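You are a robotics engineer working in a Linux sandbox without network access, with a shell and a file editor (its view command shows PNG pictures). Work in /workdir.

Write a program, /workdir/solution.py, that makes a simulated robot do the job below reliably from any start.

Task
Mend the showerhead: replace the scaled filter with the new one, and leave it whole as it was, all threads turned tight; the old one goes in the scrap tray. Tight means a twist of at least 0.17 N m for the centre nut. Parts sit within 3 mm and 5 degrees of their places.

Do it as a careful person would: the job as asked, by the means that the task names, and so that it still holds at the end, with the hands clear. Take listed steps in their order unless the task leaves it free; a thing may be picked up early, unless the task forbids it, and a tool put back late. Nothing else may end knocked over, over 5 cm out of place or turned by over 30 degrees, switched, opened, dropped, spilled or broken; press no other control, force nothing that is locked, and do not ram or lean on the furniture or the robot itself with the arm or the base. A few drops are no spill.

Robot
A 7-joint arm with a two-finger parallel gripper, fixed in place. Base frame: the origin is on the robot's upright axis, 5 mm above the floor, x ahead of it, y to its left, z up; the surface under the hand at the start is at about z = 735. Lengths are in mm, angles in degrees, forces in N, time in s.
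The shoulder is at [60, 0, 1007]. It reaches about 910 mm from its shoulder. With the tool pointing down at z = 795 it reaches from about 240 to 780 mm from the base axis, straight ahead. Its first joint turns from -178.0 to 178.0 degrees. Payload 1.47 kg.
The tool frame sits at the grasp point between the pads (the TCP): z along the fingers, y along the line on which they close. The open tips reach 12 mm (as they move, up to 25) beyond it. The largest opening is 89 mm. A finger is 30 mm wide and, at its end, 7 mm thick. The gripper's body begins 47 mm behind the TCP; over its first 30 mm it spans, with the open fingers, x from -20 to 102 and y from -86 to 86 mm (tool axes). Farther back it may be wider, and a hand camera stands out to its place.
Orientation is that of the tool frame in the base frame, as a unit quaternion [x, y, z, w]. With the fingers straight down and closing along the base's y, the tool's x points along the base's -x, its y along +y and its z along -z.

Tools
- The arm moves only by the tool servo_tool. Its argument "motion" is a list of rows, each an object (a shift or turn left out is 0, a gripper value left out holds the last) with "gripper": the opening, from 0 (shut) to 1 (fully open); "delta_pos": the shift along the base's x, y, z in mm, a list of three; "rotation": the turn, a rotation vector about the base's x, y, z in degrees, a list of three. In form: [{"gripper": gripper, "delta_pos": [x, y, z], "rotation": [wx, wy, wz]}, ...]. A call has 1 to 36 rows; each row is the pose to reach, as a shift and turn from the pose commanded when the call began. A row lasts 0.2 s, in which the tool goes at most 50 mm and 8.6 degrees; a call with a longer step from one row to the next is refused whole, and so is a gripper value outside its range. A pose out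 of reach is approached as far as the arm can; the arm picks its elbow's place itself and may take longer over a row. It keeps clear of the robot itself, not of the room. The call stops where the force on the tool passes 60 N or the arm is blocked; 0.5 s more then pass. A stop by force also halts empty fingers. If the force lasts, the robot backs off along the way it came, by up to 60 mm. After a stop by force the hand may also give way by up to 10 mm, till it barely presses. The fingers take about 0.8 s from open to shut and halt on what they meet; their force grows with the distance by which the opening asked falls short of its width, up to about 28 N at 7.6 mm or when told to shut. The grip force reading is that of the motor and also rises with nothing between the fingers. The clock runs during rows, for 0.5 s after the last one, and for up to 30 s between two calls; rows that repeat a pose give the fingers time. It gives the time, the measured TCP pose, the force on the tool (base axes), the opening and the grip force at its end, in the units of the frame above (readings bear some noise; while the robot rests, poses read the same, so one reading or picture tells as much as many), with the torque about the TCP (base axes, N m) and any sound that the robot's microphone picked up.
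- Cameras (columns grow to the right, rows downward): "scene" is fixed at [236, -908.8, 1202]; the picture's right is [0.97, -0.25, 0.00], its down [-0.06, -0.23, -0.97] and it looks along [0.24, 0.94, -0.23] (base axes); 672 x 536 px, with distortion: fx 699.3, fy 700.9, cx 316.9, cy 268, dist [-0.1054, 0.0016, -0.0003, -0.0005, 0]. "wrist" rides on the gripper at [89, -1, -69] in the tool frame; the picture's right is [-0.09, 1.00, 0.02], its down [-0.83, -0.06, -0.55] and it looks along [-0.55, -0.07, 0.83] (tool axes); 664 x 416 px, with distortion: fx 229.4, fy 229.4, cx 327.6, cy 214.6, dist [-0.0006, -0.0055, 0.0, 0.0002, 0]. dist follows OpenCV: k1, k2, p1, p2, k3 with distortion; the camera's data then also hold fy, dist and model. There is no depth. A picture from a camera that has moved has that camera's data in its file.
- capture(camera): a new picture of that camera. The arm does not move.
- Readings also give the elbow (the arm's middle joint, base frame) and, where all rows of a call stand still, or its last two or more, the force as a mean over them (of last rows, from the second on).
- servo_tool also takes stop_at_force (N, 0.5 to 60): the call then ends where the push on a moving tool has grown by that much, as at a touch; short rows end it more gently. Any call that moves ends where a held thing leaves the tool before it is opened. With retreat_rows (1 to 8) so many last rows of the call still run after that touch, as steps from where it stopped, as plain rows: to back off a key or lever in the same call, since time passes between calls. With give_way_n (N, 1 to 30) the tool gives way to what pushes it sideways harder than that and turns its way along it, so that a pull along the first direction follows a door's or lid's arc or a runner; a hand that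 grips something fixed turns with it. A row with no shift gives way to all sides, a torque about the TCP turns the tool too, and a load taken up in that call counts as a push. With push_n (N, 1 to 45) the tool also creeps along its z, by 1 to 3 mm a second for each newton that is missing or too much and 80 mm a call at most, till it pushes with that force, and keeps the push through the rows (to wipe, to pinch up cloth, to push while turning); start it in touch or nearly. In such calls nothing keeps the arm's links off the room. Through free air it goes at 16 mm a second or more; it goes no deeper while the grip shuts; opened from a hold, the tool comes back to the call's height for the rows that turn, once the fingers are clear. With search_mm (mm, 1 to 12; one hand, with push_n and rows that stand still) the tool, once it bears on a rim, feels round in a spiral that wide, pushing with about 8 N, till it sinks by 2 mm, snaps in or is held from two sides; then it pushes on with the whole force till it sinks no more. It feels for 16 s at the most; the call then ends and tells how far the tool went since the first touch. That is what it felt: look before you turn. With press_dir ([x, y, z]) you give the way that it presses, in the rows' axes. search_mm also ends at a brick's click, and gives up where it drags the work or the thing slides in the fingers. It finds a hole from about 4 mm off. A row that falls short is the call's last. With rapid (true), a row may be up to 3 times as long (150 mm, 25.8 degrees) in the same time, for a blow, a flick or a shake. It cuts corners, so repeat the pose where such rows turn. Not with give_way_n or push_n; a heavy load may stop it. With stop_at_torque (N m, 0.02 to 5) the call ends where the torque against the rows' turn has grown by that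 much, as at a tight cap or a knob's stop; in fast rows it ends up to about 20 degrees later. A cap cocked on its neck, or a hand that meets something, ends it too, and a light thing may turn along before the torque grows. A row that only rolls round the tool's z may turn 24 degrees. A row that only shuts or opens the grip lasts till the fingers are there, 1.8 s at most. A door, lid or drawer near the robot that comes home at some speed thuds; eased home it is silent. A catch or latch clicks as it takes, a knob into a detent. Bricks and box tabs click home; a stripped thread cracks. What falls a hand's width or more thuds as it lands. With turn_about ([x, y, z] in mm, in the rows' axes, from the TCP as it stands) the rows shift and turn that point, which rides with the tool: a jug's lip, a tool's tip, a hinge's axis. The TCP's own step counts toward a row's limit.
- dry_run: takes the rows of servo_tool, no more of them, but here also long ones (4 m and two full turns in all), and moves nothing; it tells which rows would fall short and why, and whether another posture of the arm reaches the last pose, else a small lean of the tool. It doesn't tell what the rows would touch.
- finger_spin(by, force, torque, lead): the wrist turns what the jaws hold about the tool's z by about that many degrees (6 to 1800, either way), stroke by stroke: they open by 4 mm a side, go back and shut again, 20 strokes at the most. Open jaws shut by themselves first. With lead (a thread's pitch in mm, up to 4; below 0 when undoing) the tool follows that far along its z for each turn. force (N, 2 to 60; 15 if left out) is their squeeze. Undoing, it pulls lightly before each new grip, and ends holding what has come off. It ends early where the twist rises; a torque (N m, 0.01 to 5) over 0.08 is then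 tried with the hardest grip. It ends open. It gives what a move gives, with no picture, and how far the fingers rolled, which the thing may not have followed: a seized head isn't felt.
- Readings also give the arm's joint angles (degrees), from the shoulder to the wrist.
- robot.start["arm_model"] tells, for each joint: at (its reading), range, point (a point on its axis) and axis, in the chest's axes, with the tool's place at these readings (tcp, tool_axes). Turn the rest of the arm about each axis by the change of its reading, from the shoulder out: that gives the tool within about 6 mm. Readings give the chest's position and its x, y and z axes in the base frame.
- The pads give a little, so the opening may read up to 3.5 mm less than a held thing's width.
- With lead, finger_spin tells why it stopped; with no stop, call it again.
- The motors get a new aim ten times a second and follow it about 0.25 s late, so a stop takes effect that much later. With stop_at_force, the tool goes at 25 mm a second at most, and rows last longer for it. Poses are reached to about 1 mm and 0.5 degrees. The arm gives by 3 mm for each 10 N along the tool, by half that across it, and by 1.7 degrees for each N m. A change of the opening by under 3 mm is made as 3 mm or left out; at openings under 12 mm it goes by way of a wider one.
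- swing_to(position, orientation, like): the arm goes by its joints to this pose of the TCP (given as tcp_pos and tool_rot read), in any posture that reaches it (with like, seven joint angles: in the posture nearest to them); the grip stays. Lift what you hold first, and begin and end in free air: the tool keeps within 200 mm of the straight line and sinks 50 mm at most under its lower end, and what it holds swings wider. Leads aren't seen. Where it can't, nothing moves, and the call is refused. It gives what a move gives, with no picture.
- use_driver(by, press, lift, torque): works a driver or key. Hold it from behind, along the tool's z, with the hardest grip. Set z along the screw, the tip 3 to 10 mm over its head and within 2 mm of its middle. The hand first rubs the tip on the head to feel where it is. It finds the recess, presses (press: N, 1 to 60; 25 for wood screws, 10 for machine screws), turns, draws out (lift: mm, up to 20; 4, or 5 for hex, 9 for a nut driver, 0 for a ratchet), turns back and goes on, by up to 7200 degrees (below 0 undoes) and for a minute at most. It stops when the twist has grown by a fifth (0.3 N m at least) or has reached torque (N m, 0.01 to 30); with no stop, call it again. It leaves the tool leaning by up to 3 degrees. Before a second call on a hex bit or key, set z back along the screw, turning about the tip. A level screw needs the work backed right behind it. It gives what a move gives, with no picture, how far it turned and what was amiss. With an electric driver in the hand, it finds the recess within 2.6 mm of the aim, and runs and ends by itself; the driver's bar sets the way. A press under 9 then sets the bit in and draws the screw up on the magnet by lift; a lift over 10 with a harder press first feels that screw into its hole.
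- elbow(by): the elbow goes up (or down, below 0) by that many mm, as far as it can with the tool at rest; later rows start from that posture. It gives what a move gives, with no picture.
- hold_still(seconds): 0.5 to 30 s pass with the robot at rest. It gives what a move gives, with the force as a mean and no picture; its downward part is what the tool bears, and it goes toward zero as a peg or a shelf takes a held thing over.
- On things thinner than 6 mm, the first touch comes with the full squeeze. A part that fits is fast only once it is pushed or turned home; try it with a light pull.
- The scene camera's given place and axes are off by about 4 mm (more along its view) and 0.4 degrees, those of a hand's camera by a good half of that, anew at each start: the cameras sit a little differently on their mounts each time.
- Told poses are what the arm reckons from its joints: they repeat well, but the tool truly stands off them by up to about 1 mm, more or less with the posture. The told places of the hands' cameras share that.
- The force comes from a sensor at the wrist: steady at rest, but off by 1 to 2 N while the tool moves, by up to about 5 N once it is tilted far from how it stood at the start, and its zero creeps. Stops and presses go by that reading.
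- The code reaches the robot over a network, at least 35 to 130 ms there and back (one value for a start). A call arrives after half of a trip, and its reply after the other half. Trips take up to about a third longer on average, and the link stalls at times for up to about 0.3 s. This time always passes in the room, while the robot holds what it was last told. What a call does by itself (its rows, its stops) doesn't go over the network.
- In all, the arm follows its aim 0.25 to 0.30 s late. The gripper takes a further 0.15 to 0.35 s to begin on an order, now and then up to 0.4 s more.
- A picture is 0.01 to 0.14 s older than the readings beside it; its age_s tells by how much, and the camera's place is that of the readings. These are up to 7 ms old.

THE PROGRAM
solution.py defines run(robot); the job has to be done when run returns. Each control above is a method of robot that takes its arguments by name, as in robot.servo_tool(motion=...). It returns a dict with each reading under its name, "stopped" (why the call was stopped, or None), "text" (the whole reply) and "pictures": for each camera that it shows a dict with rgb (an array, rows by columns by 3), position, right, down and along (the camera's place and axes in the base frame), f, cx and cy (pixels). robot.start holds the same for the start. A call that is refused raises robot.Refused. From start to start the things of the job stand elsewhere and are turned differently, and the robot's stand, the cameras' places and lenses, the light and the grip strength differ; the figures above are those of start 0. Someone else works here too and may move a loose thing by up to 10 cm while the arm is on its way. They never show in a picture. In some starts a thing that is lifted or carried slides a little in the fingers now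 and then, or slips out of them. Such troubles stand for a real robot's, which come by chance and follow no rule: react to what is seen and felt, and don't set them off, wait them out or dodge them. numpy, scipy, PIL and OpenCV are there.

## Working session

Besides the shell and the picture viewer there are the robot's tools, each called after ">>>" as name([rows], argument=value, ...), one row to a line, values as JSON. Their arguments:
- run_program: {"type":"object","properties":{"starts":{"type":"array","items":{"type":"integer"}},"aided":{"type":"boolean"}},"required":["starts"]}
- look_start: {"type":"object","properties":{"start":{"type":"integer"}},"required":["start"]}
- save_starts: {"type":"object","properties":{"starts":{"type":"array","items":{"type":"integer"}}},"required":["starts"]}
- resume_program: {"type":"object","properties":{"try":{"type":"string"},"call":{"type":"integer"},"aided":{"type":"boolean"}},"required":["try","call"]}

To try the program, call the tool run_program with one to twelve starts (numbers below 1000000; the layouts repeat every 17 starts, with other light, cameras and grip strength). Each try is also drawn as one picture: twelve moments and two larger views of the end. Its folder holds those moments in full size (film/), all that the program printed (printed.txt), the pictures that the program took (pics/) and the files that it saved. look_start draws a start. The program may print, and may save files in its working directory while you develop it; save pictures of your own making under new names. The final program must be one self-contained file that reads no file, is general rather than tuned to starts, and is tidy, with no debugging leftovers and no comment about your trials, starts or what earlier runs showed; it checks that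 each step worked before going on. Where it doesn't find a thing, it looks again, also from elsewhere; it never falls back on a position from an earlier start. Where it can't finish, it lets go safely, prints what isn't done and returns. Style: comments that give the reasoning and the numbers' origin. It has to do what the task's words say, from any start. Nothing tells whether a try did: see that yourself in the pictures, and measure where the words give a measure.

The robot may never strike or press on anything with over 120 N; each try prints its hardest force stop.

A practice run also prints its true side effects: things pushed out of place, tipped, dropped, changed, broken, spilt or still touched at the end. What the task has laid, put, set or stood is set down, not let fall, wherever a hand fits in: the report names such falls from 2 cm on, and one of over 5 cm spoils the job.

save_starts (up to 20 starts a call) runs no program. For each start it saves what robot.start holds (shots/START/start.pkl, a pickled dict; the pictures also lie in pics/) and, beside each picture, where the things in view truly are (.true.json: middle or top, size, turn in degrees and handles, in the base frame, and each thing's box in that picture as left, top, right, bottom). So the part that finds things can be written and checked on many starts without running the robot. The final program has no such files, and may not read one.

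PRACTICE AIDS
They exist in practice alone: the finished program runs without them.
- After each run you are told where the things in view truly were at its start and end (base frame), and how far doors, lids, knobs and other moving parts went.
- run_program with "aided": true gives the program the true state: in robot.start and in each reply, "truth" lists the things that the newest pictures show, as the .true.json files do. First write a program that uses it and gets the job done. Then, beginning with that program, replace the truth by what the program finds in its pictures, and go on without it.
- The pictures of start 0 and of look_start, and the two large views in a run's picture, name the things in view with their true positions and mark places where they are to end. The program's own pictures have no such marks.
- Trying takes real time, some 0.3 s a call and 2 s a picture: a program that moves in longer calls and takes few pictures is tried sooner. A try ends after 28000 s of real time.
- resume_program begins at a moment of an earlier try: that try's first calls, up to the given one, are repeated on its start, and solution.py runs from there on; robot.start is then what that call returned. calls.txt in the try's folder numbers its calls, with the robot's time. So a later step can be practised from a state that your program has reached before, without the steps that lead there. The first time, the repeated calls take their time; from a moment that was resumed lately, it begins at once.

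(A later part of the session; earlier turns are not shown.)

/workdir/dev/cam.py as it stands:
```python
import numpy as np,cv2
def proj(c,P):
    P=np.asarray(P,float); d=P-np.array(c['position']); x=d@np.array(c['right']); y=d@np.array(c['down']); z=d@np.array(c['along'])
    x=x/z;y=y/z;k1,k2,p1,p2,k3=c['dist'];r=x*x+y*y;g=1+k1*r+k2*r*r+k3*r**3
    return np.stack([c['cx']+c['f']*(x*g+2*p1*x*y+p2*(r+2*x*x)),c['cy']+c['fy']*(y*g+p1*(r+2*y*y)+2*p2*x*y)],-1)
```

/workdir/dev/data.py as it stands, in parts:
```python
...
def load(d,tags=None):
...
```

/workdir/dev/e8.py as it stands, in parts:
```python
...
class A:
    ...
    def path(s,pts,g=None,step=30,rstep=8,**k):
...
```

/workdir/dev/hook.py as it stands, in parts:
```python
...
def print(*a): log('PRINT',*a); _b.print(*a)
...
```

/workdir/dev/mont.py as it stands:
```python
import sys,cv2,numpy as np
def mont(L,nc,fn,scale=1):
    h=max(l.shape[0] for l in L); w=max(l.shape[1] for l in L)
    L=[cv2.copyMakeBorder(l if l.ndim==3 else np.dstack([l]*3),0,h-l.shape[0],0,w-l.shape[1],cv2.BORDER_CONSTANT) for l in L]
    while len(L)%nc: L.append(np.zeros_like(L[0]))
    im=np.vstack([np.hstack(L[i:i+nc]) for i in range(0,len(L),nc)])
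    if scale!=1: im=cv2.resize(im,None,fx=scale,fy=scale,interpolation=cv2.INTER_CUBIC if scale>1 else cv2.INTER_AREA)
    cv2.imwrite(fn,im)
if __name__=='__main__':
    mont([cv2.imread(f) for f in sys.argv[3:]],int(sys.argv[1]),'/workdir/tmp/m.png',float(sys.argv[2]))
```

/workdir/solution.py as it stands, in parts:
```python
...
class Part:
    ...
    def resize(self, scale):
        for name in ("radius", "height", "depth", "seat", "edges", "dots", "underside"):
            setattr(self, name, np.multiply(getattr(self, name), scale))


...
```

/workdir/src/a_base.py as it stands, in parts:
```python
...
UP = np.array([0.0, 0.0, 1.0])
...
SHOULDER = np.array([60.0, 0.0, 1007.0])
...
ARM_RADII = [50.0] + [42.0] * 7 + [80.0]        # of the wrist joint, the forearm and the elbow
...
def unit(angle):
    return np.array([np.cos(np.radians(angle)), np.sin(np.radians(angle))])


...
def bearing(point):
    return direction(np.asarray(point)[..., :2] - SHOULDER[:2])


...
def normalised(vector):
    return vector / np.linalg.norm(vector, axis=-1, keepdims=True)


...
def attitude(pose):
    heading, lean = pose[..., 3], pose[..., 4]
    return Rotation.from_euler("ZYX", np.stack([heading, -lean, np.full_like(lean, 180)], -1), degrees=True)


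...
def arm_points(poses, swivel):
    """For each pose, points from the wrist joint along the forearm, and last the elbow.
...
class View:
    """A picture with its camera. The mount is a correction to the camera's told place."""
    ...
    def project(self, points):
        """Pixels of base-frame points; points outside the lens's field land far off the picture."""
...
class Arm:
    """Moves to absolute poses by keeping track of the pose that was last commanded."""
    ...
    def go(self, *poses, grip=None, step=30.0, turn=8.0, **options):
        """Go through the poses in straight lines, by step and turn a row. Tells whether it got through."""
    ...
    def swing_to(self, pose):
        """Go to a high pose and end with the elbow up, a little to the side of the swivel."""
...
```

View /workdir/runs/030_start145/film.png

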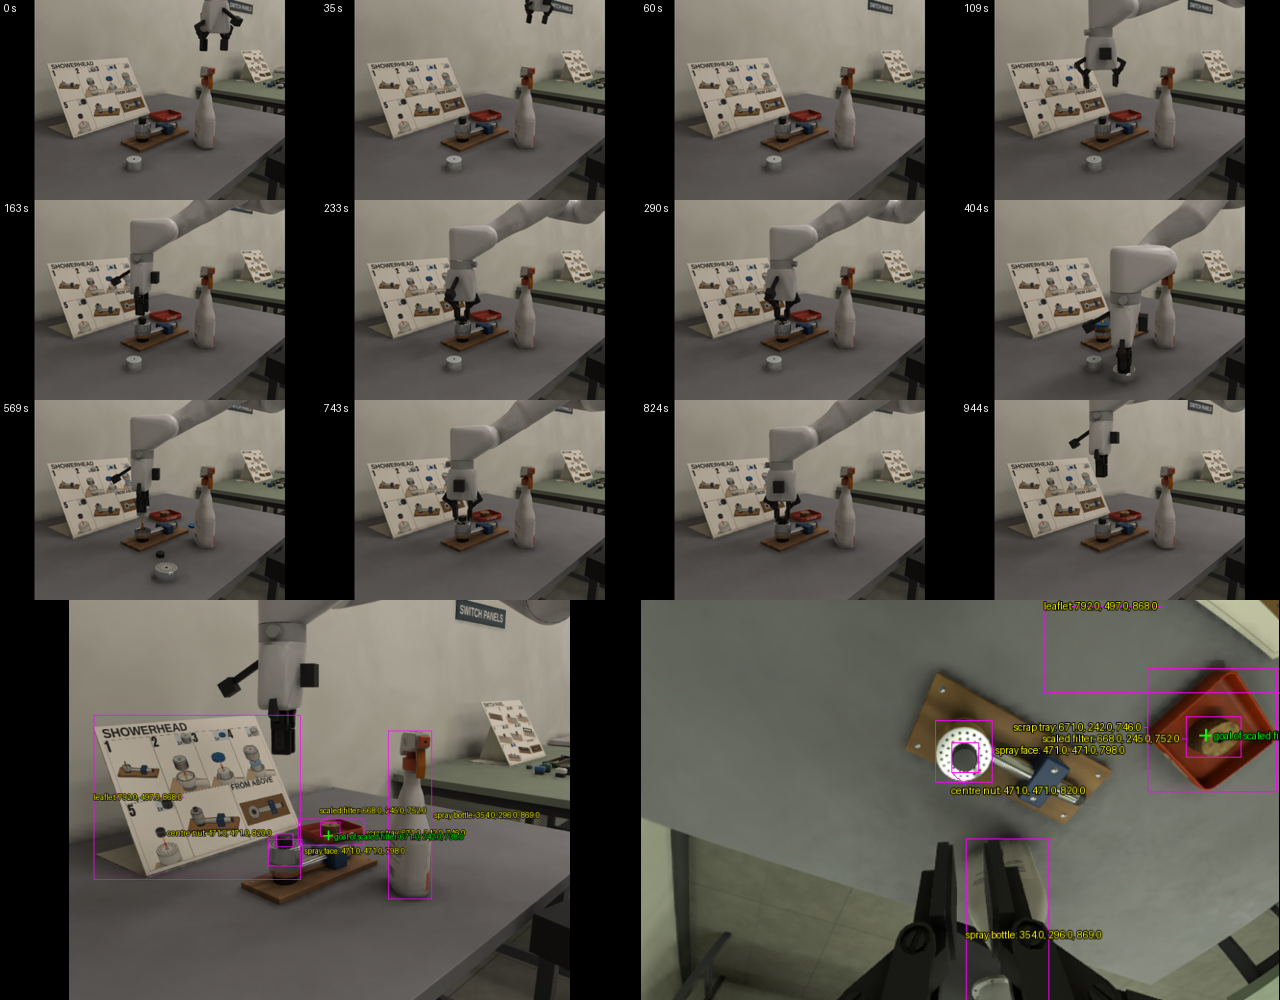

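```bash
cd /workdir; grep -c "leant" runs/0{29,30,31,35}*/mycalls.txt | grep -v ":0"; cat src/b_room.py
```

```text
runs/030_start145/mycalls.txt:2
# ---------------------------------------------------------------- the room

# The rig's measures at its middling size, from the stud: along the handle, across it, and above the table.
BOARD_ALONG, BOARD_ACROSS, BOARD_TOP = (-58.0, 192.0), 47.5, 12.0
CLAMP_ALONG, CLAMP_ACROSS, CLAMP_TOP = (90.0, 126.0), 31.0, 45.0
HANDLE_END, BODY_TOP, FACE_TOP, STUD_TOP = 175.0, 50.0, 77.0, 86.0
TRAY_SIZE, TRAY_RIM, TRAY_FLOOR = (126.0, 96.0), 25.0, 4.0
TABLE_GUESS = 742.0         # the table's height to within 15, which serves until the head has been touched
TALLEST, BIN_RADIUS, TALLEST_BOTTLE = 365.0, 100.0, 275.0         # a waste bin's sizes and a spray bottle's
MAP_HALF = 480.0            # how far the map reaches each way from the stud
MARGIN = 16.0               # the clearance aimed at: the map's cell and the arm's corner cutting
LEAN_RANGE = (-32.0, 58.0)  # beyond these the camera, or the box behind the hand, would meet the table
LEANS = (0.0, -8.0, 8.0, -16.0, 16.0, -24.0, 24.0)


def ramp(value, low, high):
    return np.clip((value - low) / (high - low), 0, 1)


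def table_grey(views, middle):
    """The log colour of the grey table, less its brightness: it fills most of the space round middle."""
    grid = plane(middle, 400, 10, TABLE_GUESS)
    zone = (distance(grid, middle) < 400) & (distance(grid) > 380) & (distance(grid) < 700)
    colours = np.vstack([view.sample(grid, np.where(view.hand_mask()[..., None], np.nan, view.log))[zone]
                         for view in views])
    return np.nanmedian(colours - colours.mean(axis=1, keepdims=True), axis=0)


def tints(view, grey):
    """Per pixel, how much it looks like wood, the clamp's blue and the tray's red; NaN on the hand."""
    log = cv2.GaussianBlur(view.log, (0, 0), 0.8) - grey
    red, blue = log[..., 0] - log[..., 1], log[..., 2] - log[..., 1]
    tray = ramp(red, 0.35, 0.48)        # its hue may be anything from orange to crimson
    wood = ramp(red - blue, 0.2, 0.35) * ramp(red, 0.03, 0.1) * (1 - tray)
    layers = np.dstack([wood, ramp(blue - red, 0.15, 0.35), tray])
    layers[view.hand_mask()] = np.nan
    return layers.astype(np.float32)


def agreed(views, images, grid):
    """The mean over the views at each grid point. Only what lies at the grid's height adds up."""
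    samples = np.array([view.sample(grid, image) for view, image in zip(views, images)])
    count = np.isfinite(samples).sum(axis=0)
    return np.nansum(samples, axis=0) / np.maximum(count, min(2, len(views))).astype(np.float32)


def in_box(points, origin, angle, along, across):
    """Which points lie in a level rectangle, given from origin along and across the angle."""
    offset = points[..., :2] - origin[:2]
    u, v = offset @ unit(angle), offset @ unit(angle + 90)
    return (u >= along[0]) & (u <= along[1]) & (np.abs(v) <= across)


def share(layer, shape):
    """For each place, the layer's mean under the shape."""
    return cv2.filter2D(layer, -1, shape.astype(np.float32) / shape.sum(), borderType=cv2.BORDER_CONSTANT)


def find_rig(views, grey):
    """The stud's rough place and the handle's direction: a wooden board with a blue clamp. Else None."""
    cell, middle = 5.0, (300.0, 0.0)
    layers = [tints(view, grey) for view in views]
    grid = plane(middle, 800, cell, TABLE_GUESS + BOARD_TOP)
    wood = agreed(views, layers, grid)[..., 0]
    blue = agreed(views, layers, plane(middle, 800, cell, TABLE_GUESS + CLAMP_TOP))[..., 1]
    local, zero, best = plane((0, 0), 230, cell, 0), np.zeros(2), (0.0,)
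    for angle in range(0, 360, 3):
        board = in_box(local, zero, angle, BOARD_ALONG, BOARD_ACROSS)
        around = in_box(local, zero, angle, np.add(BOARD_ALONG, (-20, 20)), BOARD_ACROSS + 20) & ~board
        clamp = in_box(local, zero, angle, CLAMP_ALONG, CLAMP_ACROSS)
        bare = board & ~clamp & ~in_box(local, zero, angle, (-30, HANDLE_END), 22)
        score = (share(wood, bare) - share(wood, around)) * share(blue, clamp)
        peak = np.unravel_index(score.argmax(), score.shape)
        if score[peak] > best[0]:
            best = (score[peak], grid[peak][:2], angle)
    return best[1:] if best[0] > 0.12 else None         # over a third of the wood and of the clamp must show


def find_tray(views, grey, middle, half, table):
    """The tray's middle and the direction of its length: a red rectangle. Else None."""
    cell = 3.0
    grid = plane(middle, half, cell, table + 0.7 * TRAY_RIM)
    red = agreed(views, [tints(view, grey) for view in views], grid)[..., 2]
    local, zero, best = plane((0, 0), 105, cell, 0), np.zeros(2), (0.0,)
    length, width = np.divide(TRAY_SIZE, 2)
    for angle in range(0, 180, 4):
        inside = in_box(local, zero, angle, (-length, length), width)
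        around = in_box(local, zero, angle, (-length - 15, length + 15), width + 15) & ~inside
        score = share(red, inside) - share(red, around)
        peak = np.unravel_index(score.argmax(), score.shape)
        if score[peak] > best[0]:
            best = (score[peak], grid[peak][:2], angle)
    return best[1:] if best[0] > 0.45 else None         # the hand may hide half of it


def bare_table(view, grey):
    """1 where a pixel shows bare table, 0 where it shows anything else, NaN on the hand.

    The table is even and shades softly, so things tell themselves by their colour or by sharp
    edges. Pale things show only by faint edges, hence the low bar, set by the picture's grain.
    """
    hand = view.hand_mask()
    light = view.log.mean(axis=2)
    fine = cv2.GaussianBlur(light, (0, 0), 0.8) - cv2.GaussianBlur(light, (0, 0), 1.8)
    energy = np.sqrt(cv2.GaussianBlur(fine * fine, (0, 0), 1.2))
    tint = cv2.GaussianBlur(view.log, (0, 0), 1.2) - grey
    tint = np.hypot(tint[..., 0] - tint[..., 1], tint[..., 2] - tint[..., 1])
    labels, _ = ndimage.label((energy > max(2.6 * np.percentile(energy[~hand], 35), 0.007)) | (tint > 0.12))
    even = ~hand & ((labels == 0) | (np.bincount(labels.ravel())[labels] < 25))        # such specks are grain
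    # A white flank is even too, but fenced in: only wide areas count, and no gap under 12 pixels joins them.
    labels, _ = ndimage.label(ndimage.distance_transform_edt(even) > 6)
    wide = (labels > 0) & (np.bincount(labels.ravel())[labels] > 0.08 * view.picture["f"] ** 2)
    return np.where(hand, np.nan, ndimage.binary_dilation(wide, iterations=12, mask=even)).astype(np.float32)


def carve(views, masks, grid):
    """The height of what stands on each cell of a grid on the table.

    A point is empty if bare table is seen through it. A fifth of the views must say so,
    since a single one may miss a pale flank.
    """
    heights, standing = np.zeros(grid.shape[:2]), np.ones(grid.shape[:2], bool)
    for height in np.arange(8.0, TALLEST, 8.0):
        seen = np.array([view.sample(grid + height * UP, mask) for view, mask in zip(views, masks)])
        standing &= (seen > 0.8).sum(axis=0) <= 0.2 * np.isfinite(seen).sum(axis=0)
        heights[standing] = height + 8
    return heights


def patch_radius(mask):
    """For each cell, the radius in cells of a circle as large as the patch that it belongs to."""
    labels, _ = ndimage.label(mask)
    return np.sqrt(np.bincount(labels.ravel())[labels] / np.pi)


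def off_the_table(occupied, grid, stud, handle):
    """The cells on the robot's side of the table's edge, which runs along the board some 30 cm before it."""
    ahead = unit(handle + 90) * np.sign(unit(handle + 90) @ (stud - SHOULDER)[:2])
    before = (stud - grid)[..., :2] @ ahead

    def step(edge):
        return occupied[np.abs(before - edge - 12) < 12].mean() - occupied[np.abs(before - edge + 12) < 12].mean()

    return before > max(range(280, 380, 6), key=step) - 20


def matched_points(views):
    """The places of the printed details that neighbouring views have in common."""
    sift, points = cv2.SIFT_create(contrastThreshold=0.015), [np.zeros((0, 3))]
    found = [sift.detectAndCompute(np.asarray(view.picture["rgb"], np.uint8), np.uint8(~view.hand_mask()))
             for view in views]
    for a, b, (keys_a, looks_a), (keys_b, looks_b) in zip(views, views[1:], found, found[1:]):
        if keys_a and keys_b:
            pairs = cv2.BFMatcher(crossCheck=True).match(looks_a, looks_b)
            from_a = a.rays([keys_a[pair.queryIdx].pt for pair in pairs])
            from_b = b.rays([keys_b[pair.trainIdx].pt for pair in pairs])
            normal, base = np.cross(from_a, from_b), b.eye - a.eye
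            along = (np.cross(base, from_b) * normal).sum(axis=1) / (normal ** 2).sum(axis=1)
            points.append((a.eye + along[:, None] * from_a)[np.abs(normalised(normal) @ base) < 4])
    return np.vstack(points)


def leaflet_height(views, grid):
    """The height of the leaflet's leaning face over each cell of a grid on the table; inf elsewhere.

    No view sees table through the air over it, so by its outline alone it would be a wall.
    """
    points = matched_points(views) - grid[0, 0, 2] * UP
    points = points[(points[:, 2] > 15) & (points[:, 2] < TALLEST)]
    rows, best = np.column_stack([points[:, :2], np.ones(len(points))]), np.zeros(len(points), bool)
    chance = np.random.default_rng(0)
    for _ in range(600 if len(points) > 3 else 0):
        three = chance.choice(len(points), 3, replace=False)
        face = np.linalg.lstsq(rows[three], points[three, 2], rcond=None)[0]
        on_face = np.abs(rows @ face - points[:, 2]) < 8
        if 0.7 < np.hypot(*face[:2]) < 3 and on_face.sum() > best.sum():
            best = on_face
    if best.sum() < 40:
        return np.full(grid.shape[:2], np.inf)
    face = np.linalg.lstsq(rows[best], points[best, 2], rcond=None)[0]
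    across = unit(direction(face) + 90)
    left, right = np.percentile(points[best, :2] @ across, (1, 99)) + [-60, 60]       # its blank margins
    height, sideways = grid[..., :2] @ face[:2] + face[2], grid[..., :2] @ across
    return np.where((height > -70) & (sideways > left) & (sideways < right), np.maximum(height, 0) + 8, np.inf)


class Room:
    """What stands round the head, and the ways that the hand has among it."""
    CELL = 6.0

    def __init__(self, arm, views, grey, table, stud, handle, tray, parts):
        self.arm, self.table, self.stud, self.parts = arm, table, stud, parts
        self.caution = 0.0          # how much higher ways go since the arm met something that the map lacks
        self.failed_grips = []
        self.grid = grid = plane(stud, MAP_HALF, self.CELL, self.table)
        carved = carve(views, [bare_table(view, grey) for view in views], grid)
        # Carving roofs wide things over and bridges narrow gaps, so known things get their own shapes.
        board = in_box(grid, stud, handle, np.add(BOARD_ALONG, (-4, 8)), BOARD_ACROSS + 4)
        known = board | self.under_tray(tray)
        for part in parts:
            known |= distance(grid, part.place) < part.radius
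        beside = ndimage.distance_transform_edt(~known) * self.CELL
        floor = off_the_table(carved > 0, grid, stud, handle)
        things = (carved > 0) & (beside > 14) & ~floor
        things &= (beside > 40) | ndimage.binary_dilation(things & (beside > 40), iterations=5)
        # Outlines lose a thing's narrow top and pale spots: fill it out to its full height.
        carved = ndimage.maximum_filter(carved * things, 13)
        things = ndimage.binary_closing(things, iterations=3) & (beside > 14) | things
        # A bin's grey bottom passes for table. Only a thing that wide can be taller than a bottle.
        hollow = ndimage.binary_fill_holes(things | floor) & ~things & ~floor
        hollow &= (patch_radius(hollow) * self.CELL < BIN_RADIUS) & (beside > 40)
        things = ndimage.binary_dilation(things | hollow)
        wide = (patch_radius(things) * self.CELL > 0.8 * BIN_RADIUS) | (distance(grid, stud) > 400)     # or cut off
        wide &= ndimage.distance_transform_edt(things | floor) * self.CELL > 20        # less its shadow
        carved = np.minimum(np.where(hollow, TALLEST, carved), np.where(wide, TALLEST, TALLEST_BOTTLE))
        # A narrow strip before the leaflet never counts as bare table, but nothing could stand in it.
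        leaflet = leaflet_height(views, grid)
        if np.isfinite(leaflet).any():
            strip = beside + ndimage.distance_transform_edt(np.isinf(leaflet)) * self.CELL
            things &= np.isfinite(leaflet) | (strip > 80)
        self.fixed = np.minimum(carved * things, leaflet)
        # Clear or plain white walls may pass for table and be carved away, but a round rim still shows.
        for thing in FAINT_THINGS:
            for top in spot(views, grey, thing, stud, MAP_HALF, [table + thing.height]):
                self.fixed = np.maximum(self.fixed, (thing.height + 4) * (distance(grid, top) < thing.radius + 4))
        for region, top in ((floor, TRAY_RIM),          # a low kerb, so that nothing is set down there
                            (board, BOARD_TOP), (in_box(grid, stud, handle, (0, HANDLE_END), 18), CLAMP_TOP),
                            (in_box(grid, stud, handle, CLAMP_ALONG, CLAMP_ACROSS + 4), CLAMP_TOP),
                            (distance(grid, stud) < 29, BODY_TOP), (distance(grid, stud) < 8, STUD_TOP)):
            self.fixed[region] = top
        self.place_tray(tray)

    def under_tray(self, tray):
        length, width = np.divide(TRAY_SIZE, 2)
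        return in_box(self.grid, *tray, (-length, length), width)

    def place_tray(self, tray):
        """Enter the tray, and tabulate the distance to the nearest thing: below 0 inside one."""
        self.tray = tray
        under = self.under_tray(tray)
        self.heights = np.maximum(self.fixed, np.where(ndimage.binary_erosion(under), TRAY_FLOOR, TRAY_RIM * under))
        solid = self.heights[..., None] > np.arange(0, TALLEST + 120, self.CELL)
        outside, inside = ndimage.distance_transform_edt(~solid), ndimage.distance_transform_edt(solid)
        self.field = self.CELL * np.where(solid, 0.5 - inside, outside - 0.5).astype(np.float32)

    def at(self, layer, points):
        """A map layer's values under the points."""
        index = np.moveaxis(points[..., :2] - self.grid[0, 0, :2], -1, 0) / self.CELL
        return ndimage.map_coordinates(layer, index, order=0, mode="nearest")

    def resting_places(self, part, middle, half):
        """A grid of points round middle, and which of them could be the centre of the part lying loose."""
        grid = np.vstack([plane(middle, half, 4.0, self.table + z) for z in np.arange(part.height / 2, STUD_TOP, 4)])
        reach = np.hypot(part.radius, part.height / 2)
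        index = np.moveaxis(grid - self.grid[0, 0], -1, 0) / self.CELL
        gap = ndimage.map_coordinates(self.field, index, order=1, cval=-1e3)
        # It rests on the table or, where the map is exact, on the rig or the tray.
        exact = (distance(grid, self.stud) < HANDLE_END) | (distance(grid, self.tray[0]) < TRAY_SIZE[1])
        exact &= self.at(ndimage.maximum_filter(self.heights, 13), grid) <= STUD_TOP
        possible = (grid[..., 2] < self.table + reach) | exact & (gap < reach)
        possible &= (gap > part.height / 2 - self.CELL) & (distance(grid) > 280)
        for other in self.parts:
            if other is not part:
                possible &= (distance(grid, other.place) > other.radius) | (grid[..., 2] > other.place[2] + 2)
        return grid, possible

    def gaps(self, poses, balls, but=None):
        """For each pose, the clearance of each ball and of the arm from all things but the given part."""
        centres = poses[:, None, :3] + np.einsum("nij,kj->nki", attitude(poses).as_matrix(), balls[:, :3])
        centres = np.concatenate([centres, arm_points(poses, self.arm.swivel)], axis=1)
        index = np.moveaxis(centres - self.grid[0, 0], -1, 0) / self.CELL
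        gaps = ndimage.map_coordinates(self.field, index, order=1, cval=1e3)
        for part in self.parts:
            if part is not but and part.place is not None:
                aside, above = distance(centres, part.place) - part.radius, centres[..., 2] - part.place[2]
                gaps = np.minimum(gaps, np.maximum(aside, above))
        return gaps - np.append(balls[:, 3], ARM_RADII)

    def crowding(self, poses, balls, but=None, spare=16.0):
        """For each pose, the squared shortfall of clearance; out of reach counts as far worse."""
        flat = np.reshape(poses, (-1, 5))
        cost = (np.maximum(MARGIN - self.gaps(flat, balls, but), 0) ** 2).sum(axis=1)
        cost += 1e6 * ~reachable(flat, self.arm.swivel, spare)
        return cost.reshape(np.shape(poses)[:-1])

    def grip_heading(self, part, place, lean, liked):
        """The cost and the heading of the best way to have the open fingers round the part at place."""
        headings = bearing(place) + wrapped(liked + np.arange(0, 360, 10.0) - bearing(place))
        poses = [part.grip_pose(place, heading, lean) for heading in headings]
        balls = hand_balls(part.opening)
        if distance(place, self.stud) > 10:         # on the stud the fingers are meant to be close
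            balls = np.vstack([balls, finger_balls(part.opening)])
        cost = self.crowding(poses, balls, part) + 0.15 * np.abs(wrapped(headings - liked))
        return cost.min(), headings[cost.argmin()]

    def righting_grip(self, part, centre, axis):
        """The grip pose across a fallen part's tilt, the lean that rights it best, and the tilt left then."""
        choices = []
        for heading in bearing(centre) + np.arange(-140, 141, 4.0):
            needed = np.degrees(np.arctan2(axis[:2] @ unit(heading), axis[2]))
            skew = np.degrees(np.arcsin(abs(axis[:2] @ unit(heading + 90))))
            for lean, aside in product(np.linspace(*LEAN_RANGE, 19), (0, -8, 8)):
                # The tips pass its centre by 7 where the table lets them.
                pose = pose_holding([aside, 0, tip_reach(2 * part.radius) - 7], centre, heading, lean)
                corner = np.abs(unit(lean)) @ [tip_reach(2 * part.radius), FINGER_WIDTH / 2]
                pose[2] = max(pose[2], self.table + corner + 1.5)
                final = np.clip(lean + needed, *LEAN_RANGE)
                left = abs(lean + needed - final)
                cost = 20 * skew ** 2 + 15 * left + (lean ** 2 + final ** 2) / 20 + aside ** 2
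                choices.append((pose, final, left, cost))
        poses, finals, lefts, cost = map(np.array, zip(*choices))
        cost += self.crowding(poses, np.vstack([hand_balls(part.opening), finger_balls(part.opening)]), part)
        for failed in self.failed_grips:
            cost += 2000 * (np.abs(poses - failed).max(axis=1) < 15)
        if cost.min() > 1e5:
            raise Trouble(f"the {part.name} lies out of reach")
        return poses[cost.argmin()], finals[cost.argmin()], lefts[cost.argmin()]

    def sweep(self, nut, lean):
        """The cost and the two end headings of the best stroke for turning the nut; long ones save regrips."""
        headings = bearing(self.stud) + np.arange(-140, 141, 10.0)
        poses = [nut.grip_pose(self.stud + nut.seat * UP, heading, lean) for heading in headings]
        cost = self.crowding(poses, hand_balls(nut.opening), nut) + 0.1 * np.abs(headings - headings.mean())
        return min((cost[first:last + 1].max() + 170 - 10 * (last - first), headings[first], headings[last])
                   for first in range(len(cost)) for last in range(first + 6, min(first + 18, len(cost))))

    def way(self, start, end, balls):
        """Poses from start to end that keep clear and, in case something slips, as low as they can."""
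        ways, middle = [], (start + end) / 2
        aside = unit(direction(end - start) + 90) * min(1.0, distance(start, end) / 150)
        levels = min(start[2], end[2]) + np.arange(0, TALLEST + 80, 8.0)
        lifting = 0.2 * np.abs(levels - levels[0] - self.caution)
        for swerve in (0, -70, 70, -150, 150):
            for heading, lean in dict.fromkeys(product((middle[3], start[3], end[3]), (middle[4], 0))):
                via = np.array([*(middle[:2] + swerve * aside), 0, heading, lean])
                count = int(max(distance(start, via) / 12, abs(end[3] - start[3]) / 14)) + 2
                line = np.vstack([np.linspace(start, via, count), np.linspace(via, end, count)[1:]]) * [1, 1, 0, 1, 1]
                costs = self.crowding(raised(line[:, None], levels), balls, spare=7) + lifting
                # Rise before a thing and sink after it, and don't dip between two.
                level = ndimage.maximum_filter1d(costs.argmin(axis=1), 3)
                level = np.minimum(np.maximum.accumulate(level), np.maximum.accumulate(level[::-1])[::-1])
                points = np.arange(len(line))
                level = np.where(costs[points, level] < 1e6, level, costs.argmin(axis=1))
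                cost = costs[points, level].max() + 0.15 * abs(swerve)
                ways.append((cost, [*raised(line, levels[level]), end]))
                if cost < 0.2 * (max(start[2], end[2]) + 40 - levels[0]):       # as good as it gets
                    return ways[-1][1]
        return min(ways, key=lambda way: way[0])[1]

    def parking_place(self, part, lean, liked, shunned):
        """Where the part's top goes on open table near the head, and the heading for it."""
        room = ndimage.distance_transform_edt(self.heights == 0) * self.CELL
        for place in shunned + [other.place for other in self.parts if other.place is not None]:
            room = np.minimum(room, distance(self.grid, place) - 30)
        # Well inside the reach, so that the part can still be had if someone moves it.
        span = distance(self.grid)
        cost = (distance(self.grid, self.stud) + 4 * np.maximum(part.radius + 45 - room, 0)
                + 2 * np.maximum(np.abs(span - 530) - 80, 0) + np.where(room < part.radius + 12, np.inf, 0))
        cost, grid, choices = cost[::3, ::3].ravel(), self.grid[::3, ::3].reshape(-1, 3), []
        upright = np.column_stack([grid + 30 * UP, bearing(grid), np.zeros(len(grid))])
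        cost += self.crowding(upright, np.zeros((0, 4)))        # the arm alone, to draw up a short list
        for index in np.argsort(cost)[:60]:
            place = np.append(grid[index, :2], self.table + part.height)
            crowding, heading = self.grip_heading(part, place, lean, liked)
            choices.append((cost[index] + crowding, place, heading))
        cost, place, heading = min(choices, key=lambda choice: choice[0])
        if cost > 1e4:
            raise Trouble(f"there is no free table for the {part.name}")
        return place, heading
```

```bash
cd /workdir && ls runs/030_start145/film; python3 dev/t28.py 030_start145 2>&1 | tail -3; cat dev/t28.py; cat dev/data.py | head -60; python3 - <<'E'
import cv2,numpy as np,glob
fs=sorted(glob.glob('runs/030_start145/film/*'))
cv2.imwrite('tmp/a.png',np.hstack([cv2.imread(fs[i]) for i in (6,7)]))
E
```

```text
00_0s.png
01_35s.png
02_60s.png
03_109s.png
04_163s.png
05_233s.png
06_290s.png
07_404s.png
08_569s.png
09_743s.png
10_824s.png
11_944s.png
    raise value
TypeError: table_grey() missing 1 required positional argument: 'middle'
import sys,time; sys.path.insert(0,'/workdir/dev')
from data import *
for f in ('a_base','b_room','c_parts','d_job'): exec(open(f'/workdir/src/{f}.py').read())
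from multiprocessing import Pool
cv2.setNumThreads(1)
def one(d):
    try: S=[s for s in load(d,('persist/survey','survey')) if s['cam']=='wrist' and 'glance' not in s['tag']][:13]; o=np.load(d+'/room.npz')['o']
    except Exception: return
    V=[View(s['pic'],s['state']) for s in S]; grey=table_grey(V[:7]); P=head_parts(); T=o[2]
    c,ang=find_rig(V,grey); stud=o+[480,480,77]; tray=find_tray(V,grey,stud,480,T)
    for p in P: p.place=stud+p.seat*UP
    P[4].place=spot(V,grey,P[4],c,450,[T+27])[0]
    R=Room(type('A',(),{'swivel':0.})(),V,grey,T,stud,ang,tray,P); h=R.heights[::-1,::-1]
    im=cv2.applyColorMap(np.uint8(h/400*255),cv2.COLORMAP_TURBO); im[h==0]=255; im=cv2.resize(im,(240,240),interpolation=0); cv2.putText(im,d.split('start')[1],(4,232),0,.5,(0,255,255),2)
    return np.hstack([im,cv2.resize(cv2.imread(sorted(glob.glob(d+'/pics/*scene.png'))[0])[100:],(370,240))])
mont([r for r in Pool(2).imap(one,runs(*sys.argv[1:])) if r is not None],3,'tmp/m.png')
import glob,pickle,cv2,numpy as np,sys
sys.path.insert(0,'/workdir/dev')
from mont import mont
from cam import proj
def load(d,tags=None):
    S=pickle.load(open(d+'/shots.pkl','rb')); F=sorted(glob.glob(d+'/pics/*.png'),key=lambda f:(int(f.split('/')[-1].split('_')[0]),f))
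    assert len(F)>=len(S),(len(F),len(S))
    out=[]
    for s,f in zip(S,F):
        s['file']=f
        if tags is None or s['tag'].startswith(tags):
            s['pic']['rgb']=cv2.imread(f)[...,::-1].copy(); out.append(s)
    return out
def runs(*pats): return [d for p in pats for d in sorted(glob.glob('/workdir/runs/'+p+'*'),key=lambda d:(d.split('_start')[0],int(d.split('_start')[1])))]
```

View /workdir/tmp/a.png

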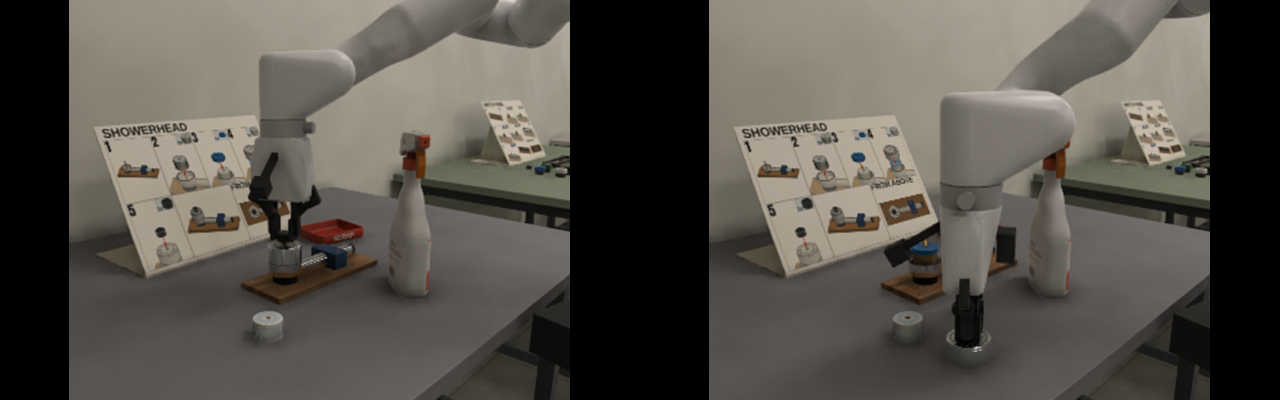

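```bash
cd /workdir; python3 - <<'E'
import pickle,numpy as np
np.set_printoptions(precision=2,suppress=True)
for s in range(17):
    d=pickle.load(open(f'shots/{s}/start.pkl','rb')); p=d['pictures']['scene']
    e=np.array(p['position']); A=np.array([p[k] for k in('right','down','along')])
    def pr(x):
        l=A@(np.array(x)-e); return np.round([p['cx']+p['f']*l[0]/l[2],p['cy']+p['f']*l[1]/l[2]])
    b=np.degrees(np.arctan2(e[1],e[0]-60))
    u=np.array([np.cos(np.radians(b)),np.sin(np.radians(b))])
    print(s,e,'bearing %.0f'%b,pr([60,0,1007]),pr([60,0,1300]),pr([60+400*u[0],400*u[1],1100]),np.shape(p['rgb']))
print(d['arm_model'])
E
```

```text
0 [ 236.  -908.8 1202. ] bearing -79 [ -6. 264.] [-34.  11.] [ -8. 252.] (536, 672, 3)
1 [ 344.3 -453.7 1124.1] bearing -58 [-338.  304.] [-512. -298.] [-349.  268.] (536, 672, 3)
2 [ 312.3  882.3 1194. ] bearing 74 [702. 230.] [748.  -1.] [704. 215.] (536, 672, 3)
3 [ 107.3 -507.1 1239.8] bearing -85 [-64. 362.] [-186. -114.] [ 39. 759.] (536, 672, 3)
4 [-335.5 -828.7 1160.4] bearing -116 [ 74. 259.] [55. 22.] [ 71. 224.] (536, 672, 3)
5 [ 346.3 -448.6 1255.2] bearing -57 [-290.  419.] [-517. -106.] [-131.  786.] (536, 672, 3)
6 [ 847.4  336.6 1272.3] bearing 23 [867. 269.] [992. -35.] [848. 317.] (536, 672, 3)
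7 [ -34.8  964.9 1202.7] bearing 96 [840. 227.] [914. -36.] [845. 210.] (536, 672, 3)
8 [ 316.2 -777.9 1146.7] bearing -72 [-105.  201.] [-168. -111.] [-114.  155.] (536, 672, 3)
9 [ 398.7 -470.5 1104.3] bearing -54 [-213.  261.] [-305. -218.] [-236.  139.] (536, 672, 3)
10 [ -35.7 -747.4 1346.6] bearing -97 [ 45. 338.] [-2. 69.] [ 68. 473.] (536, 672, 3)
11 [ 593.9  997.5 1290.7] bearing 62 [761. 148.] [828. -77.] [759. 155.] (536, 672, 3)
12 [ 462.   316.6 1148.4] bearing 38 [994. 331.] [1180. -294.] [956. 457.] (536, 672, 3)
13 [  -2.7  671.1 1052.5] bearing 95 [987. 211.] [1059. -234.] [1025.  -23.] (536, 672, 3)
14 [ 220.   956.3 1205.8] bearing 81 [690. 226.] [737.   0.] [693. 213.] (536, 672, 3)
15 [ -78.5 -408.9 1100.6] bearing -109 [-33. 293.] [-113. -318.] [-54. 138.] (536, 672, 3)
16 [ 159.1 -330.3 1275.2] bearing -73 [-155.  581.] [-419.  -98.] [1098. 3810.] (536, 672, 3)
{'at': [60.46, -26.37, 0.39, 118.6, 0.16, 87.8, -119.21], 'range': [[-175.0, 175.0], [-116.0, 118.0], [-175.0, 175.0], [-3.0, 181.0], [-175.0, 175.0], [-95.0, 178.0], [-175.0, 175.0]], 'point': [[60.0, 0.0, 0.0], [60.0, 0.0, 0.0], [-4.2, -113.2, 262.5], [18.7, -72.1, 285.8], [187.0, 229.3, 349.9], [187.0, 229.3, 349.9], [224.0, 295.6, 252.9]], 'axis': [[0.0, 0.0, 1.0], [-0.87, 0.4931, 0.0], [-0.219, -0.3865, 0.8959], [-0.8729, 0.4878, -0.003], [0.4875, 0.8722, -0.0389], [-0.8729, 0.4879, -0.0003], [0.0, -0.0006, -1.0]], 'slides': [False, False, False, False, False, False, False], 'tcp': [224.0, 295.5, 103.1], 'tool_axes': [[-1.0, -0.0001, 0.0], [-0.0001, 1.0, -0.0006], [0.0, -0.0006, -1.0]]}
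```

```bash
cd /workdir && cat src/a_base.py > solution.py && cat >> solution.py <<'E'
import pickle
def run(robot):
    arm=Arm(robot); out=[]
    arm.go([*arm.pose[:2],1180,arm.pose[3],0])
    for b,span,z in [(64,520,1120),(30,520,1120),(-26,520,1120),(-60,520,1120),(-116,520,1120),(-116,520,900),(-116,520,830),(-100,520,830),(-130,520,830),(-85,520,830)]:
        p=np.array([*(SHOULDER[:2]+span*unit(b)),z,b,0.])
        arm.swing_to(p); r=robot.hold_still(seconds=0.5); c=robot.capture(camera='scene')
        out.append((r['joint angles'],r['tcp_pos'],r['elbow'],c['pictures']['scene']))
    pickle.dump((robot.start['arm_model'],robot.start['chest position'],out),open('arm.pkl','wb'))
E
```

```text
(no output)
```

>>> run_program(starts=[4], aided=true)

```text
start 4: the program ran to its end; ended at 35 s after 31 calls; force stops 0; side effects: none; picture: runs/036_start4/film.png
truly, at the start (base frame, mm): filter middle [631.0, 300.0, 755.0], turned 66.0 degrees; spray face middle [526.0, 32.0, 805.0], turned -90.0 degrees; centre nut middle [526.0, 32.0, 828.0], turned -45.0 degrees; scrap top [648.0, -238.0, 745.0], turned -80.0 degrees; brown bottle middle [408.0, -259.0, 802.0], turned -179.0 degrees; scrap tray middle [648.0, -238.0, 753.0], turned -80.0 degrees
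truly, at the end (base frame, mm): filter middle [631.0, 300.0, 755.0], turned 66.0 degrees; spray face middle [526.0, 32.0, 805.0], turned -90.0 degrees; centre nut middle [526.0, 32.0, 828.0], turned -45.0 degrees; scrap top [648.0, -238.0, 745.0], turned -80.0 degrees; brown bottle middle [408.0, -259.0, 802.0], turned -179.0 degrees
```

```bash
cd /workdir && cp bak/032/solution_final.py solution.py && cat > dev/t40.py <<'E'
import sys; sys.path.insert(0,'dev')
from data import *
exec(open('src/a_base.py').read())
M,ch,out=pickle.load(open('runs/036_start4/arm.pkl','rb')); ims=[]
for j,tcp,el,p in out[2:]:
    v=View(p,dict(tcp_pos=tcp,tool_rot=[0,1,0,0],opening=0)); im=cv2.resize(np.array(p['rgb'])[...,::-1].copy(),None,fx=1.5,fy=1.5)
    pose=np.array([[*tcp,bearing(tcp),0]])
    for c,r in zip(arm_points(pose,0)[0],ARM_RADII):
        q=v.project(c)*1.5; cv2.circle(im,tuple(int(x) for x in q),int(1.5*r*p['f']/((c-v.eye)@v.axes[2])),(0,255,0),1)
    print(j,tcp); ims.append(im[:500,:400] if len(ims)>1 else im[:500,100:500])
mont(ims,4,'tmp/m.png')
E
python3 dev/t40.py
```

```text
[-25.6, 10.0, -0.4, 79.5, 0.0, 90.5, 0.0] [527.8, -227.6, 1120.2]
[-59.5, 10.0, -0.6, 79.4, 0.2, 90.7, -0.2] [319.9, -450.5, 1120.5]
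[-112.5, 9.8, -3.9, 79.8, 0.6, 90.3, -0.3] [-167.6, -467.8, 1120.2]
[-109.5, 13.5, -7.0, 111.7, 2.0, 54.8, -1.4] [-168.5, -467.4, 899.9]
[-71.4, 28.4, -48.5, 114.4, 28.0, 49.5, -19.3] [-167.7, -467.0, 830.6]
[-55.3, 28.6, -48.6, 114.4, 28.2, 49.4, -19.5] [-30.4, -512.3, 829.8]
[-89.3, 26.7, -44.0, 114.4, 24.6, 48.6, -17.0] [-274.3, -398.3, 830.2]
[-39.3, 28.8, -49.6, 114.6, 28.9, 49.3, -19.8] [105.4, -518.0, 830.4]
```

View /workdir/tmp/m.png

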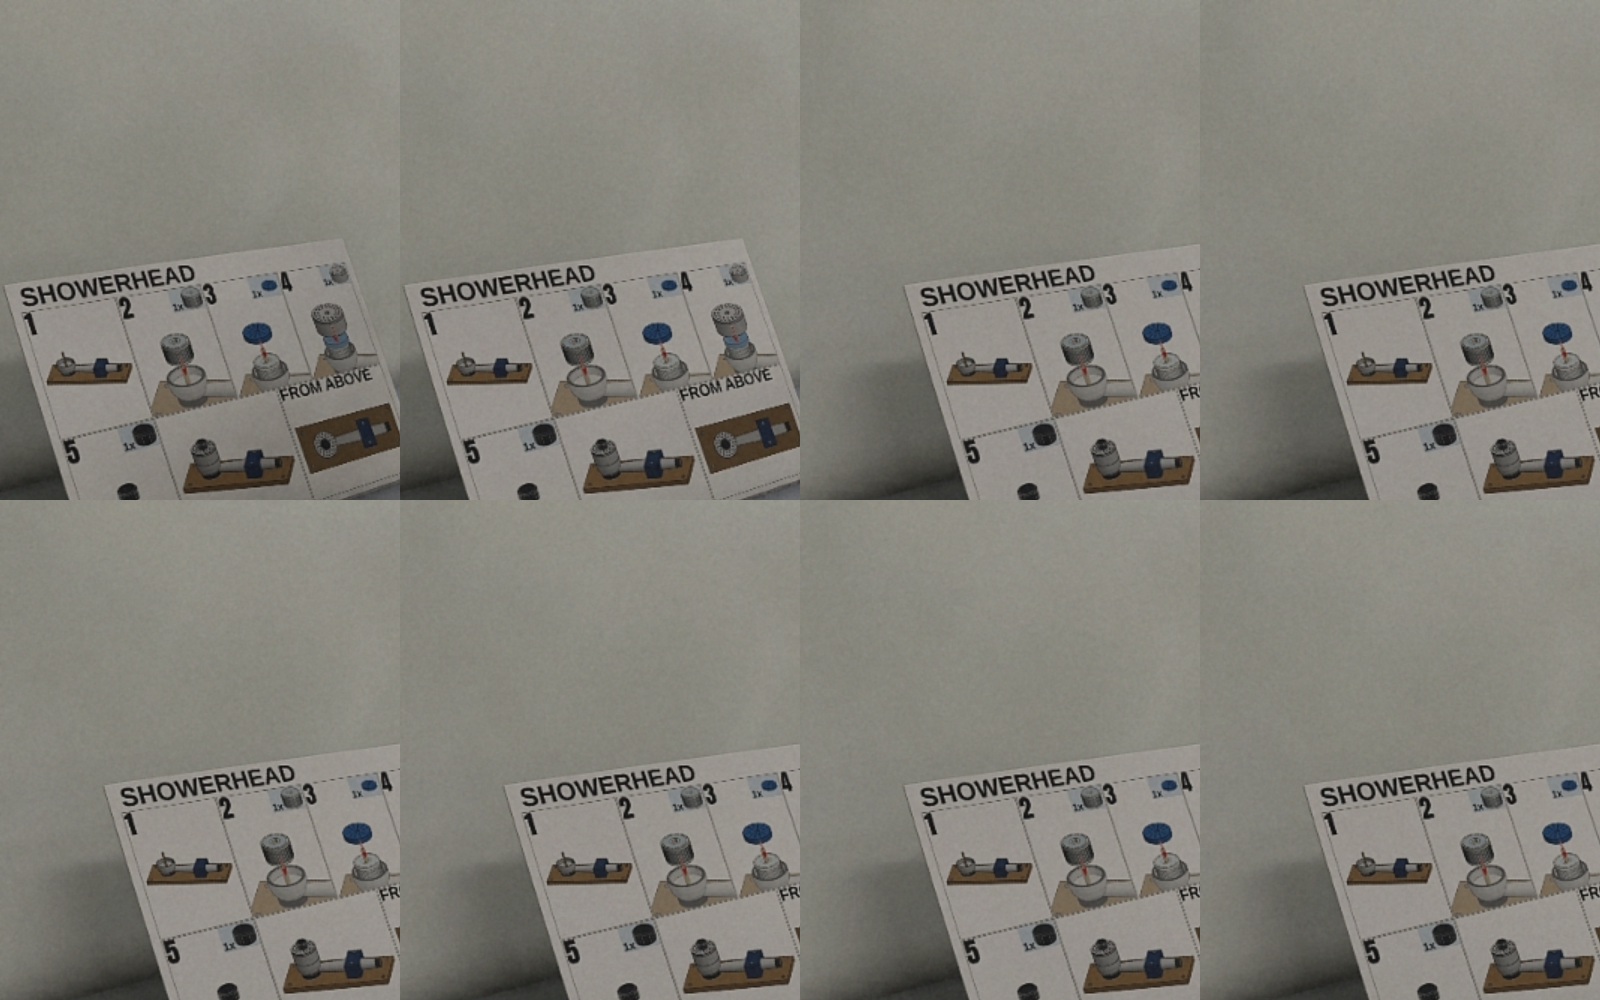

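```bash
cd /workdir && cat src/a_base.py > solution.py && cat >> solution.py <<'E'
import pickle
def run(robot):
    arm=Arm(robot); out=[]
    v=View(robot.start['pictures']['scene'],robot.start)
    bs=np.arange(-50,51,5); W=np.array([[*(SHOULDER[:2]+520*unit(b)),1130] for b in bs])
    i=np.linalg.norm(v.project(W)-[336,268],axis=1).argmin(); b,w=bs[i],W[i]; print(b,v.project(w),v.eye)
    arm.go([*arm.pose[:2],1180,arm.pose[3],0])
    rad=np.append(unit(b),0)
    def shot():
        r=robot.hold_still(seconds=0.5); c=robot.capture(camera='scene'); out.append((r['joint angles'],r['tcp_pos'],r['elbow'],c['pictures']['scene']))
    arm.swing_to(np.array([*(SHOULDER[:2]+400*unit(b)),1300,b,0.])); shot()
    for a in (0,45,90,45,0,-45,-90):
        R=Rotation.from_rotvec(rad*a,degrees=True)
        p=w+R.apply(76*rad-247*UP)
        try: robot.swing_to(position=p.tolist(),orientation=(R*attitude(np.array([0,0,0,b,0.]))).as_quat().tolist(),like=[float(b),30,0,80,float(-a),70,0]); shot()
        except robot.Refused as e: print(e)
    pickle.dump((robot.start['arm_model'],robot.start['chest position'],out),open('arm.pkl','wb'))
E
```

```text
(no output)
```

>>> run_program(starts=[4,0,11], aided=true)

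```text
start 4: the program ran to its end; ended at 29 s after 25 calls; force stops 0; side effects: toilet roll was pushed out of place; picture: runs/037_start4/film.png
truly, at the start (base frame, mm): filter middle [631.0, 300.0, 755.0], turned 66.0 degrees; spray face middle [526.0, 32.0, 805.0], turned -90.0 degrees; centre nut middle [526.0, 32.0, 828.0], turned -45.0 degrees; scrap top [648.0, -238.0, 745.0], turned -80.0 degrees; tumbler middle [489.0, -456.0, 787.0], turned -11.0 degrees; scrap tray middle [648.0, -238.0, 753.0], turned -80.0 degrees
truly, at the end (base frame, mm): filter middle [631.0, 300.0, 755.0], turned 66.0 degrees; spray face middle [526.0, 32.0, 805.0], turned -90.0 degrees; centre nut middle [526.0, 32.0, 828.0], turned -45.0 degrees; scrap top [648.0, -238.0, 745.0], turned -80.0 degrees; scrap tray middle [648.0, -238.0, 753.0], turned -80.0 degrees; leaflet middle [850.0, 34.0, 876.0], turned -91.0 degrees
5 [315.42359384 108.17044071] [ -66.6  597.9 1197.8]

start 0: the program ran to its end; ended at 32 s after 26 calls; force stops 0; side effects: none; picture: runs/037_start0/film.png
truly, at the start (base frame, mm): filter middle [464.0, 285.0, 749.0], turned -76.0 degrees; spray face middle [568.0, 317.0, 800.0], turned -80.0 degrees; centre nut middle [568.0, 317.0, 822.0], turned 40.0 degrees; scrap top [733.0, 103.0, 739.0], turned -93.0 degrees; emptied perforated bin middle [646.0, -206.0, 915.0], turned 95.0 degrees
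truly, at the end (base frame, mm): filter middle [464.0, 285.0, 749.0], turned -76.0 degrees; spray face middle [568.0, 317.0, 800.0], turned -80.0 degrees; centre nut middle [568.0, 317.0, 822.0], turned 40.0 degrees; scrap top [733.0, 103.0, 739.0], turned -93.0 degrees; leaflet middle [803.0, 439.0, 876.0], turned -83.0 degrees; toilet roll middle [501.0, 501.0, 784.0], turned 78.0 degrees; scrap tray middle [733.0, 103.0, 747.0], turned -93.0 degrees
50 [367.54416558 135.30782287] [  43.4  951.9 1222.4]

start 11: the program ran to its end; ended at 27 s after 26 calls; force stops 0; side effects: none; picture: runs/037_start11/film.png
truly, at the start (base frame, mm): filter middle [674.0, 330.0, 758.0], turned -172.0 degrees; spray face middle [632.0, 222.0, 807.0], turned -101.0 degrees; centre nut middle [632.0, 222.0, 829.0], turned 115.0 degrees; scrap top [709.0, -65.0, 749.0], turned -118.0 degrees; junior shampoo bottle middle [487.0, 130.0, 847.0], turned -157.0 degrees
truly, at the end (base frame, mm): filter middle [674.0, 330.0, 758.0], turned -172.0 degrees; spray face middle [632.0, 222.0, 807.0], turned -101.0 degrees; centre nut middle [632.0, 222.0, 829.0], turned 108.0 degrees; scrap top [709.0, -65.0, 749.0], turned -118.0 degrees; scrap tray middle [709.0, -65.0, 757.0], turned -118.0 degrees; junior shampoo bottle middle [487.0, 130.0, 847.0], turned -157.0 degrees
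20 [433.63279625  82.17708891] [ 593.9  997.5 1290.7]
```

```bash
cd /workdir && cp bak/032/solution_final.py solution.py && cat > dev/t40.py <<'E'
import sys; sys.path.insert(0,'dev')
from data import *
exec(open('src/a_base.py').read())
def fk(M,ch,j):
    P=np.array(M['point']+[M['tcp']],float); A=np.array(M['axis'],float)
    for i in range(7):
        R=Rotation.from_rotvec(A[i]*(j[i]-M['at'][i]),degrees=True)
        P[i+1:]=P[i]+R.apply(P[i+1:]-P[i]); A[i:]=R.apply(A[i:])
    return P+ch,A
ims=[]
BALLS=eval(sys.argv[1])
for s in (0,11,4):
  M,ch,out=pickle.load(open(f'runs/037_start{s}/arm.pkl','rb'))
  for k in (1,3,7):
    if k>=len(out): continue
    j,tcp,el,p=out[k]
    v=View(p,dict(tcp_pos=tcp,tool_rot=[0,1,0,0],opening=0)); im=np.array(p['rgb'])[...,::-1].copy()
    P,A=fk(M,ch,j); f=A[4]; a=A[5]; n=np.cross(f,a)
    print(s,k,j,'view.a %.2f view.f %.2f'%(normalised(P[4]-v.eye)@a,normalised(P[4]-v.eye)@f))
    for back,side,r in BALLS:
        c=P[4]-back*f-side*a
        q=v.project(c); cv2.circle(im,tuple(int(x) for x in q),int(r*p['f']/((c-v.eye)@v.axes[2])),(0,255,0),1)
    ims.append(im[:330])
mont(ims,3,'tmp/m.png')
E
python3 dev/t40.py "[(0,0,50)]+[(49*i,0,42) for i in range(1,8)]"
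```

```text
0 1 [47.5, 28.5, 3.1, 92.4, -1.9, 59.0, 1.5] view.a -0.94 view.f -0.20
0 3 [2.0, 55.7, 78.2, 90.7, 42.0, 54.6, -12.4] view.a -0.18 view.f -0.77
0 7 [-80.8, -61.4, 96.5, 91.3, -33.7, 51.5, 8.1] view.a 0.16 view.f 0.37
11 1 [20.1, 28.6, -0.1, 92.2, 0.0, 59.2, 0.2] view.a -0.90 view.f -0.23
11 3 [-28.0, 56.2, 78.4, 90.6, 41.6, 54.7, -12.2] view.a -0.25 view.f -0.80
11 7 [69.1, 61.6, -83.5, 91.1, -33.7, 51.5, 8.1] view.a 0.24 view.f 0.28
4 1 [4.9, 28.4, 0.1, 92.6, 0.0, 58.9, 0.1] view.a -0.71 view.f 0.64
4 3 [-44.8, 67.7, 88.5, 92.0, 24.1, 48.5, -2.9] view.a -0.04 view.f 0.05
4 7 [54.5, 64.1, -85.8, 91.6, -29.4, 50.1, 5.7] view.a -0.00 view.f 1.00
```

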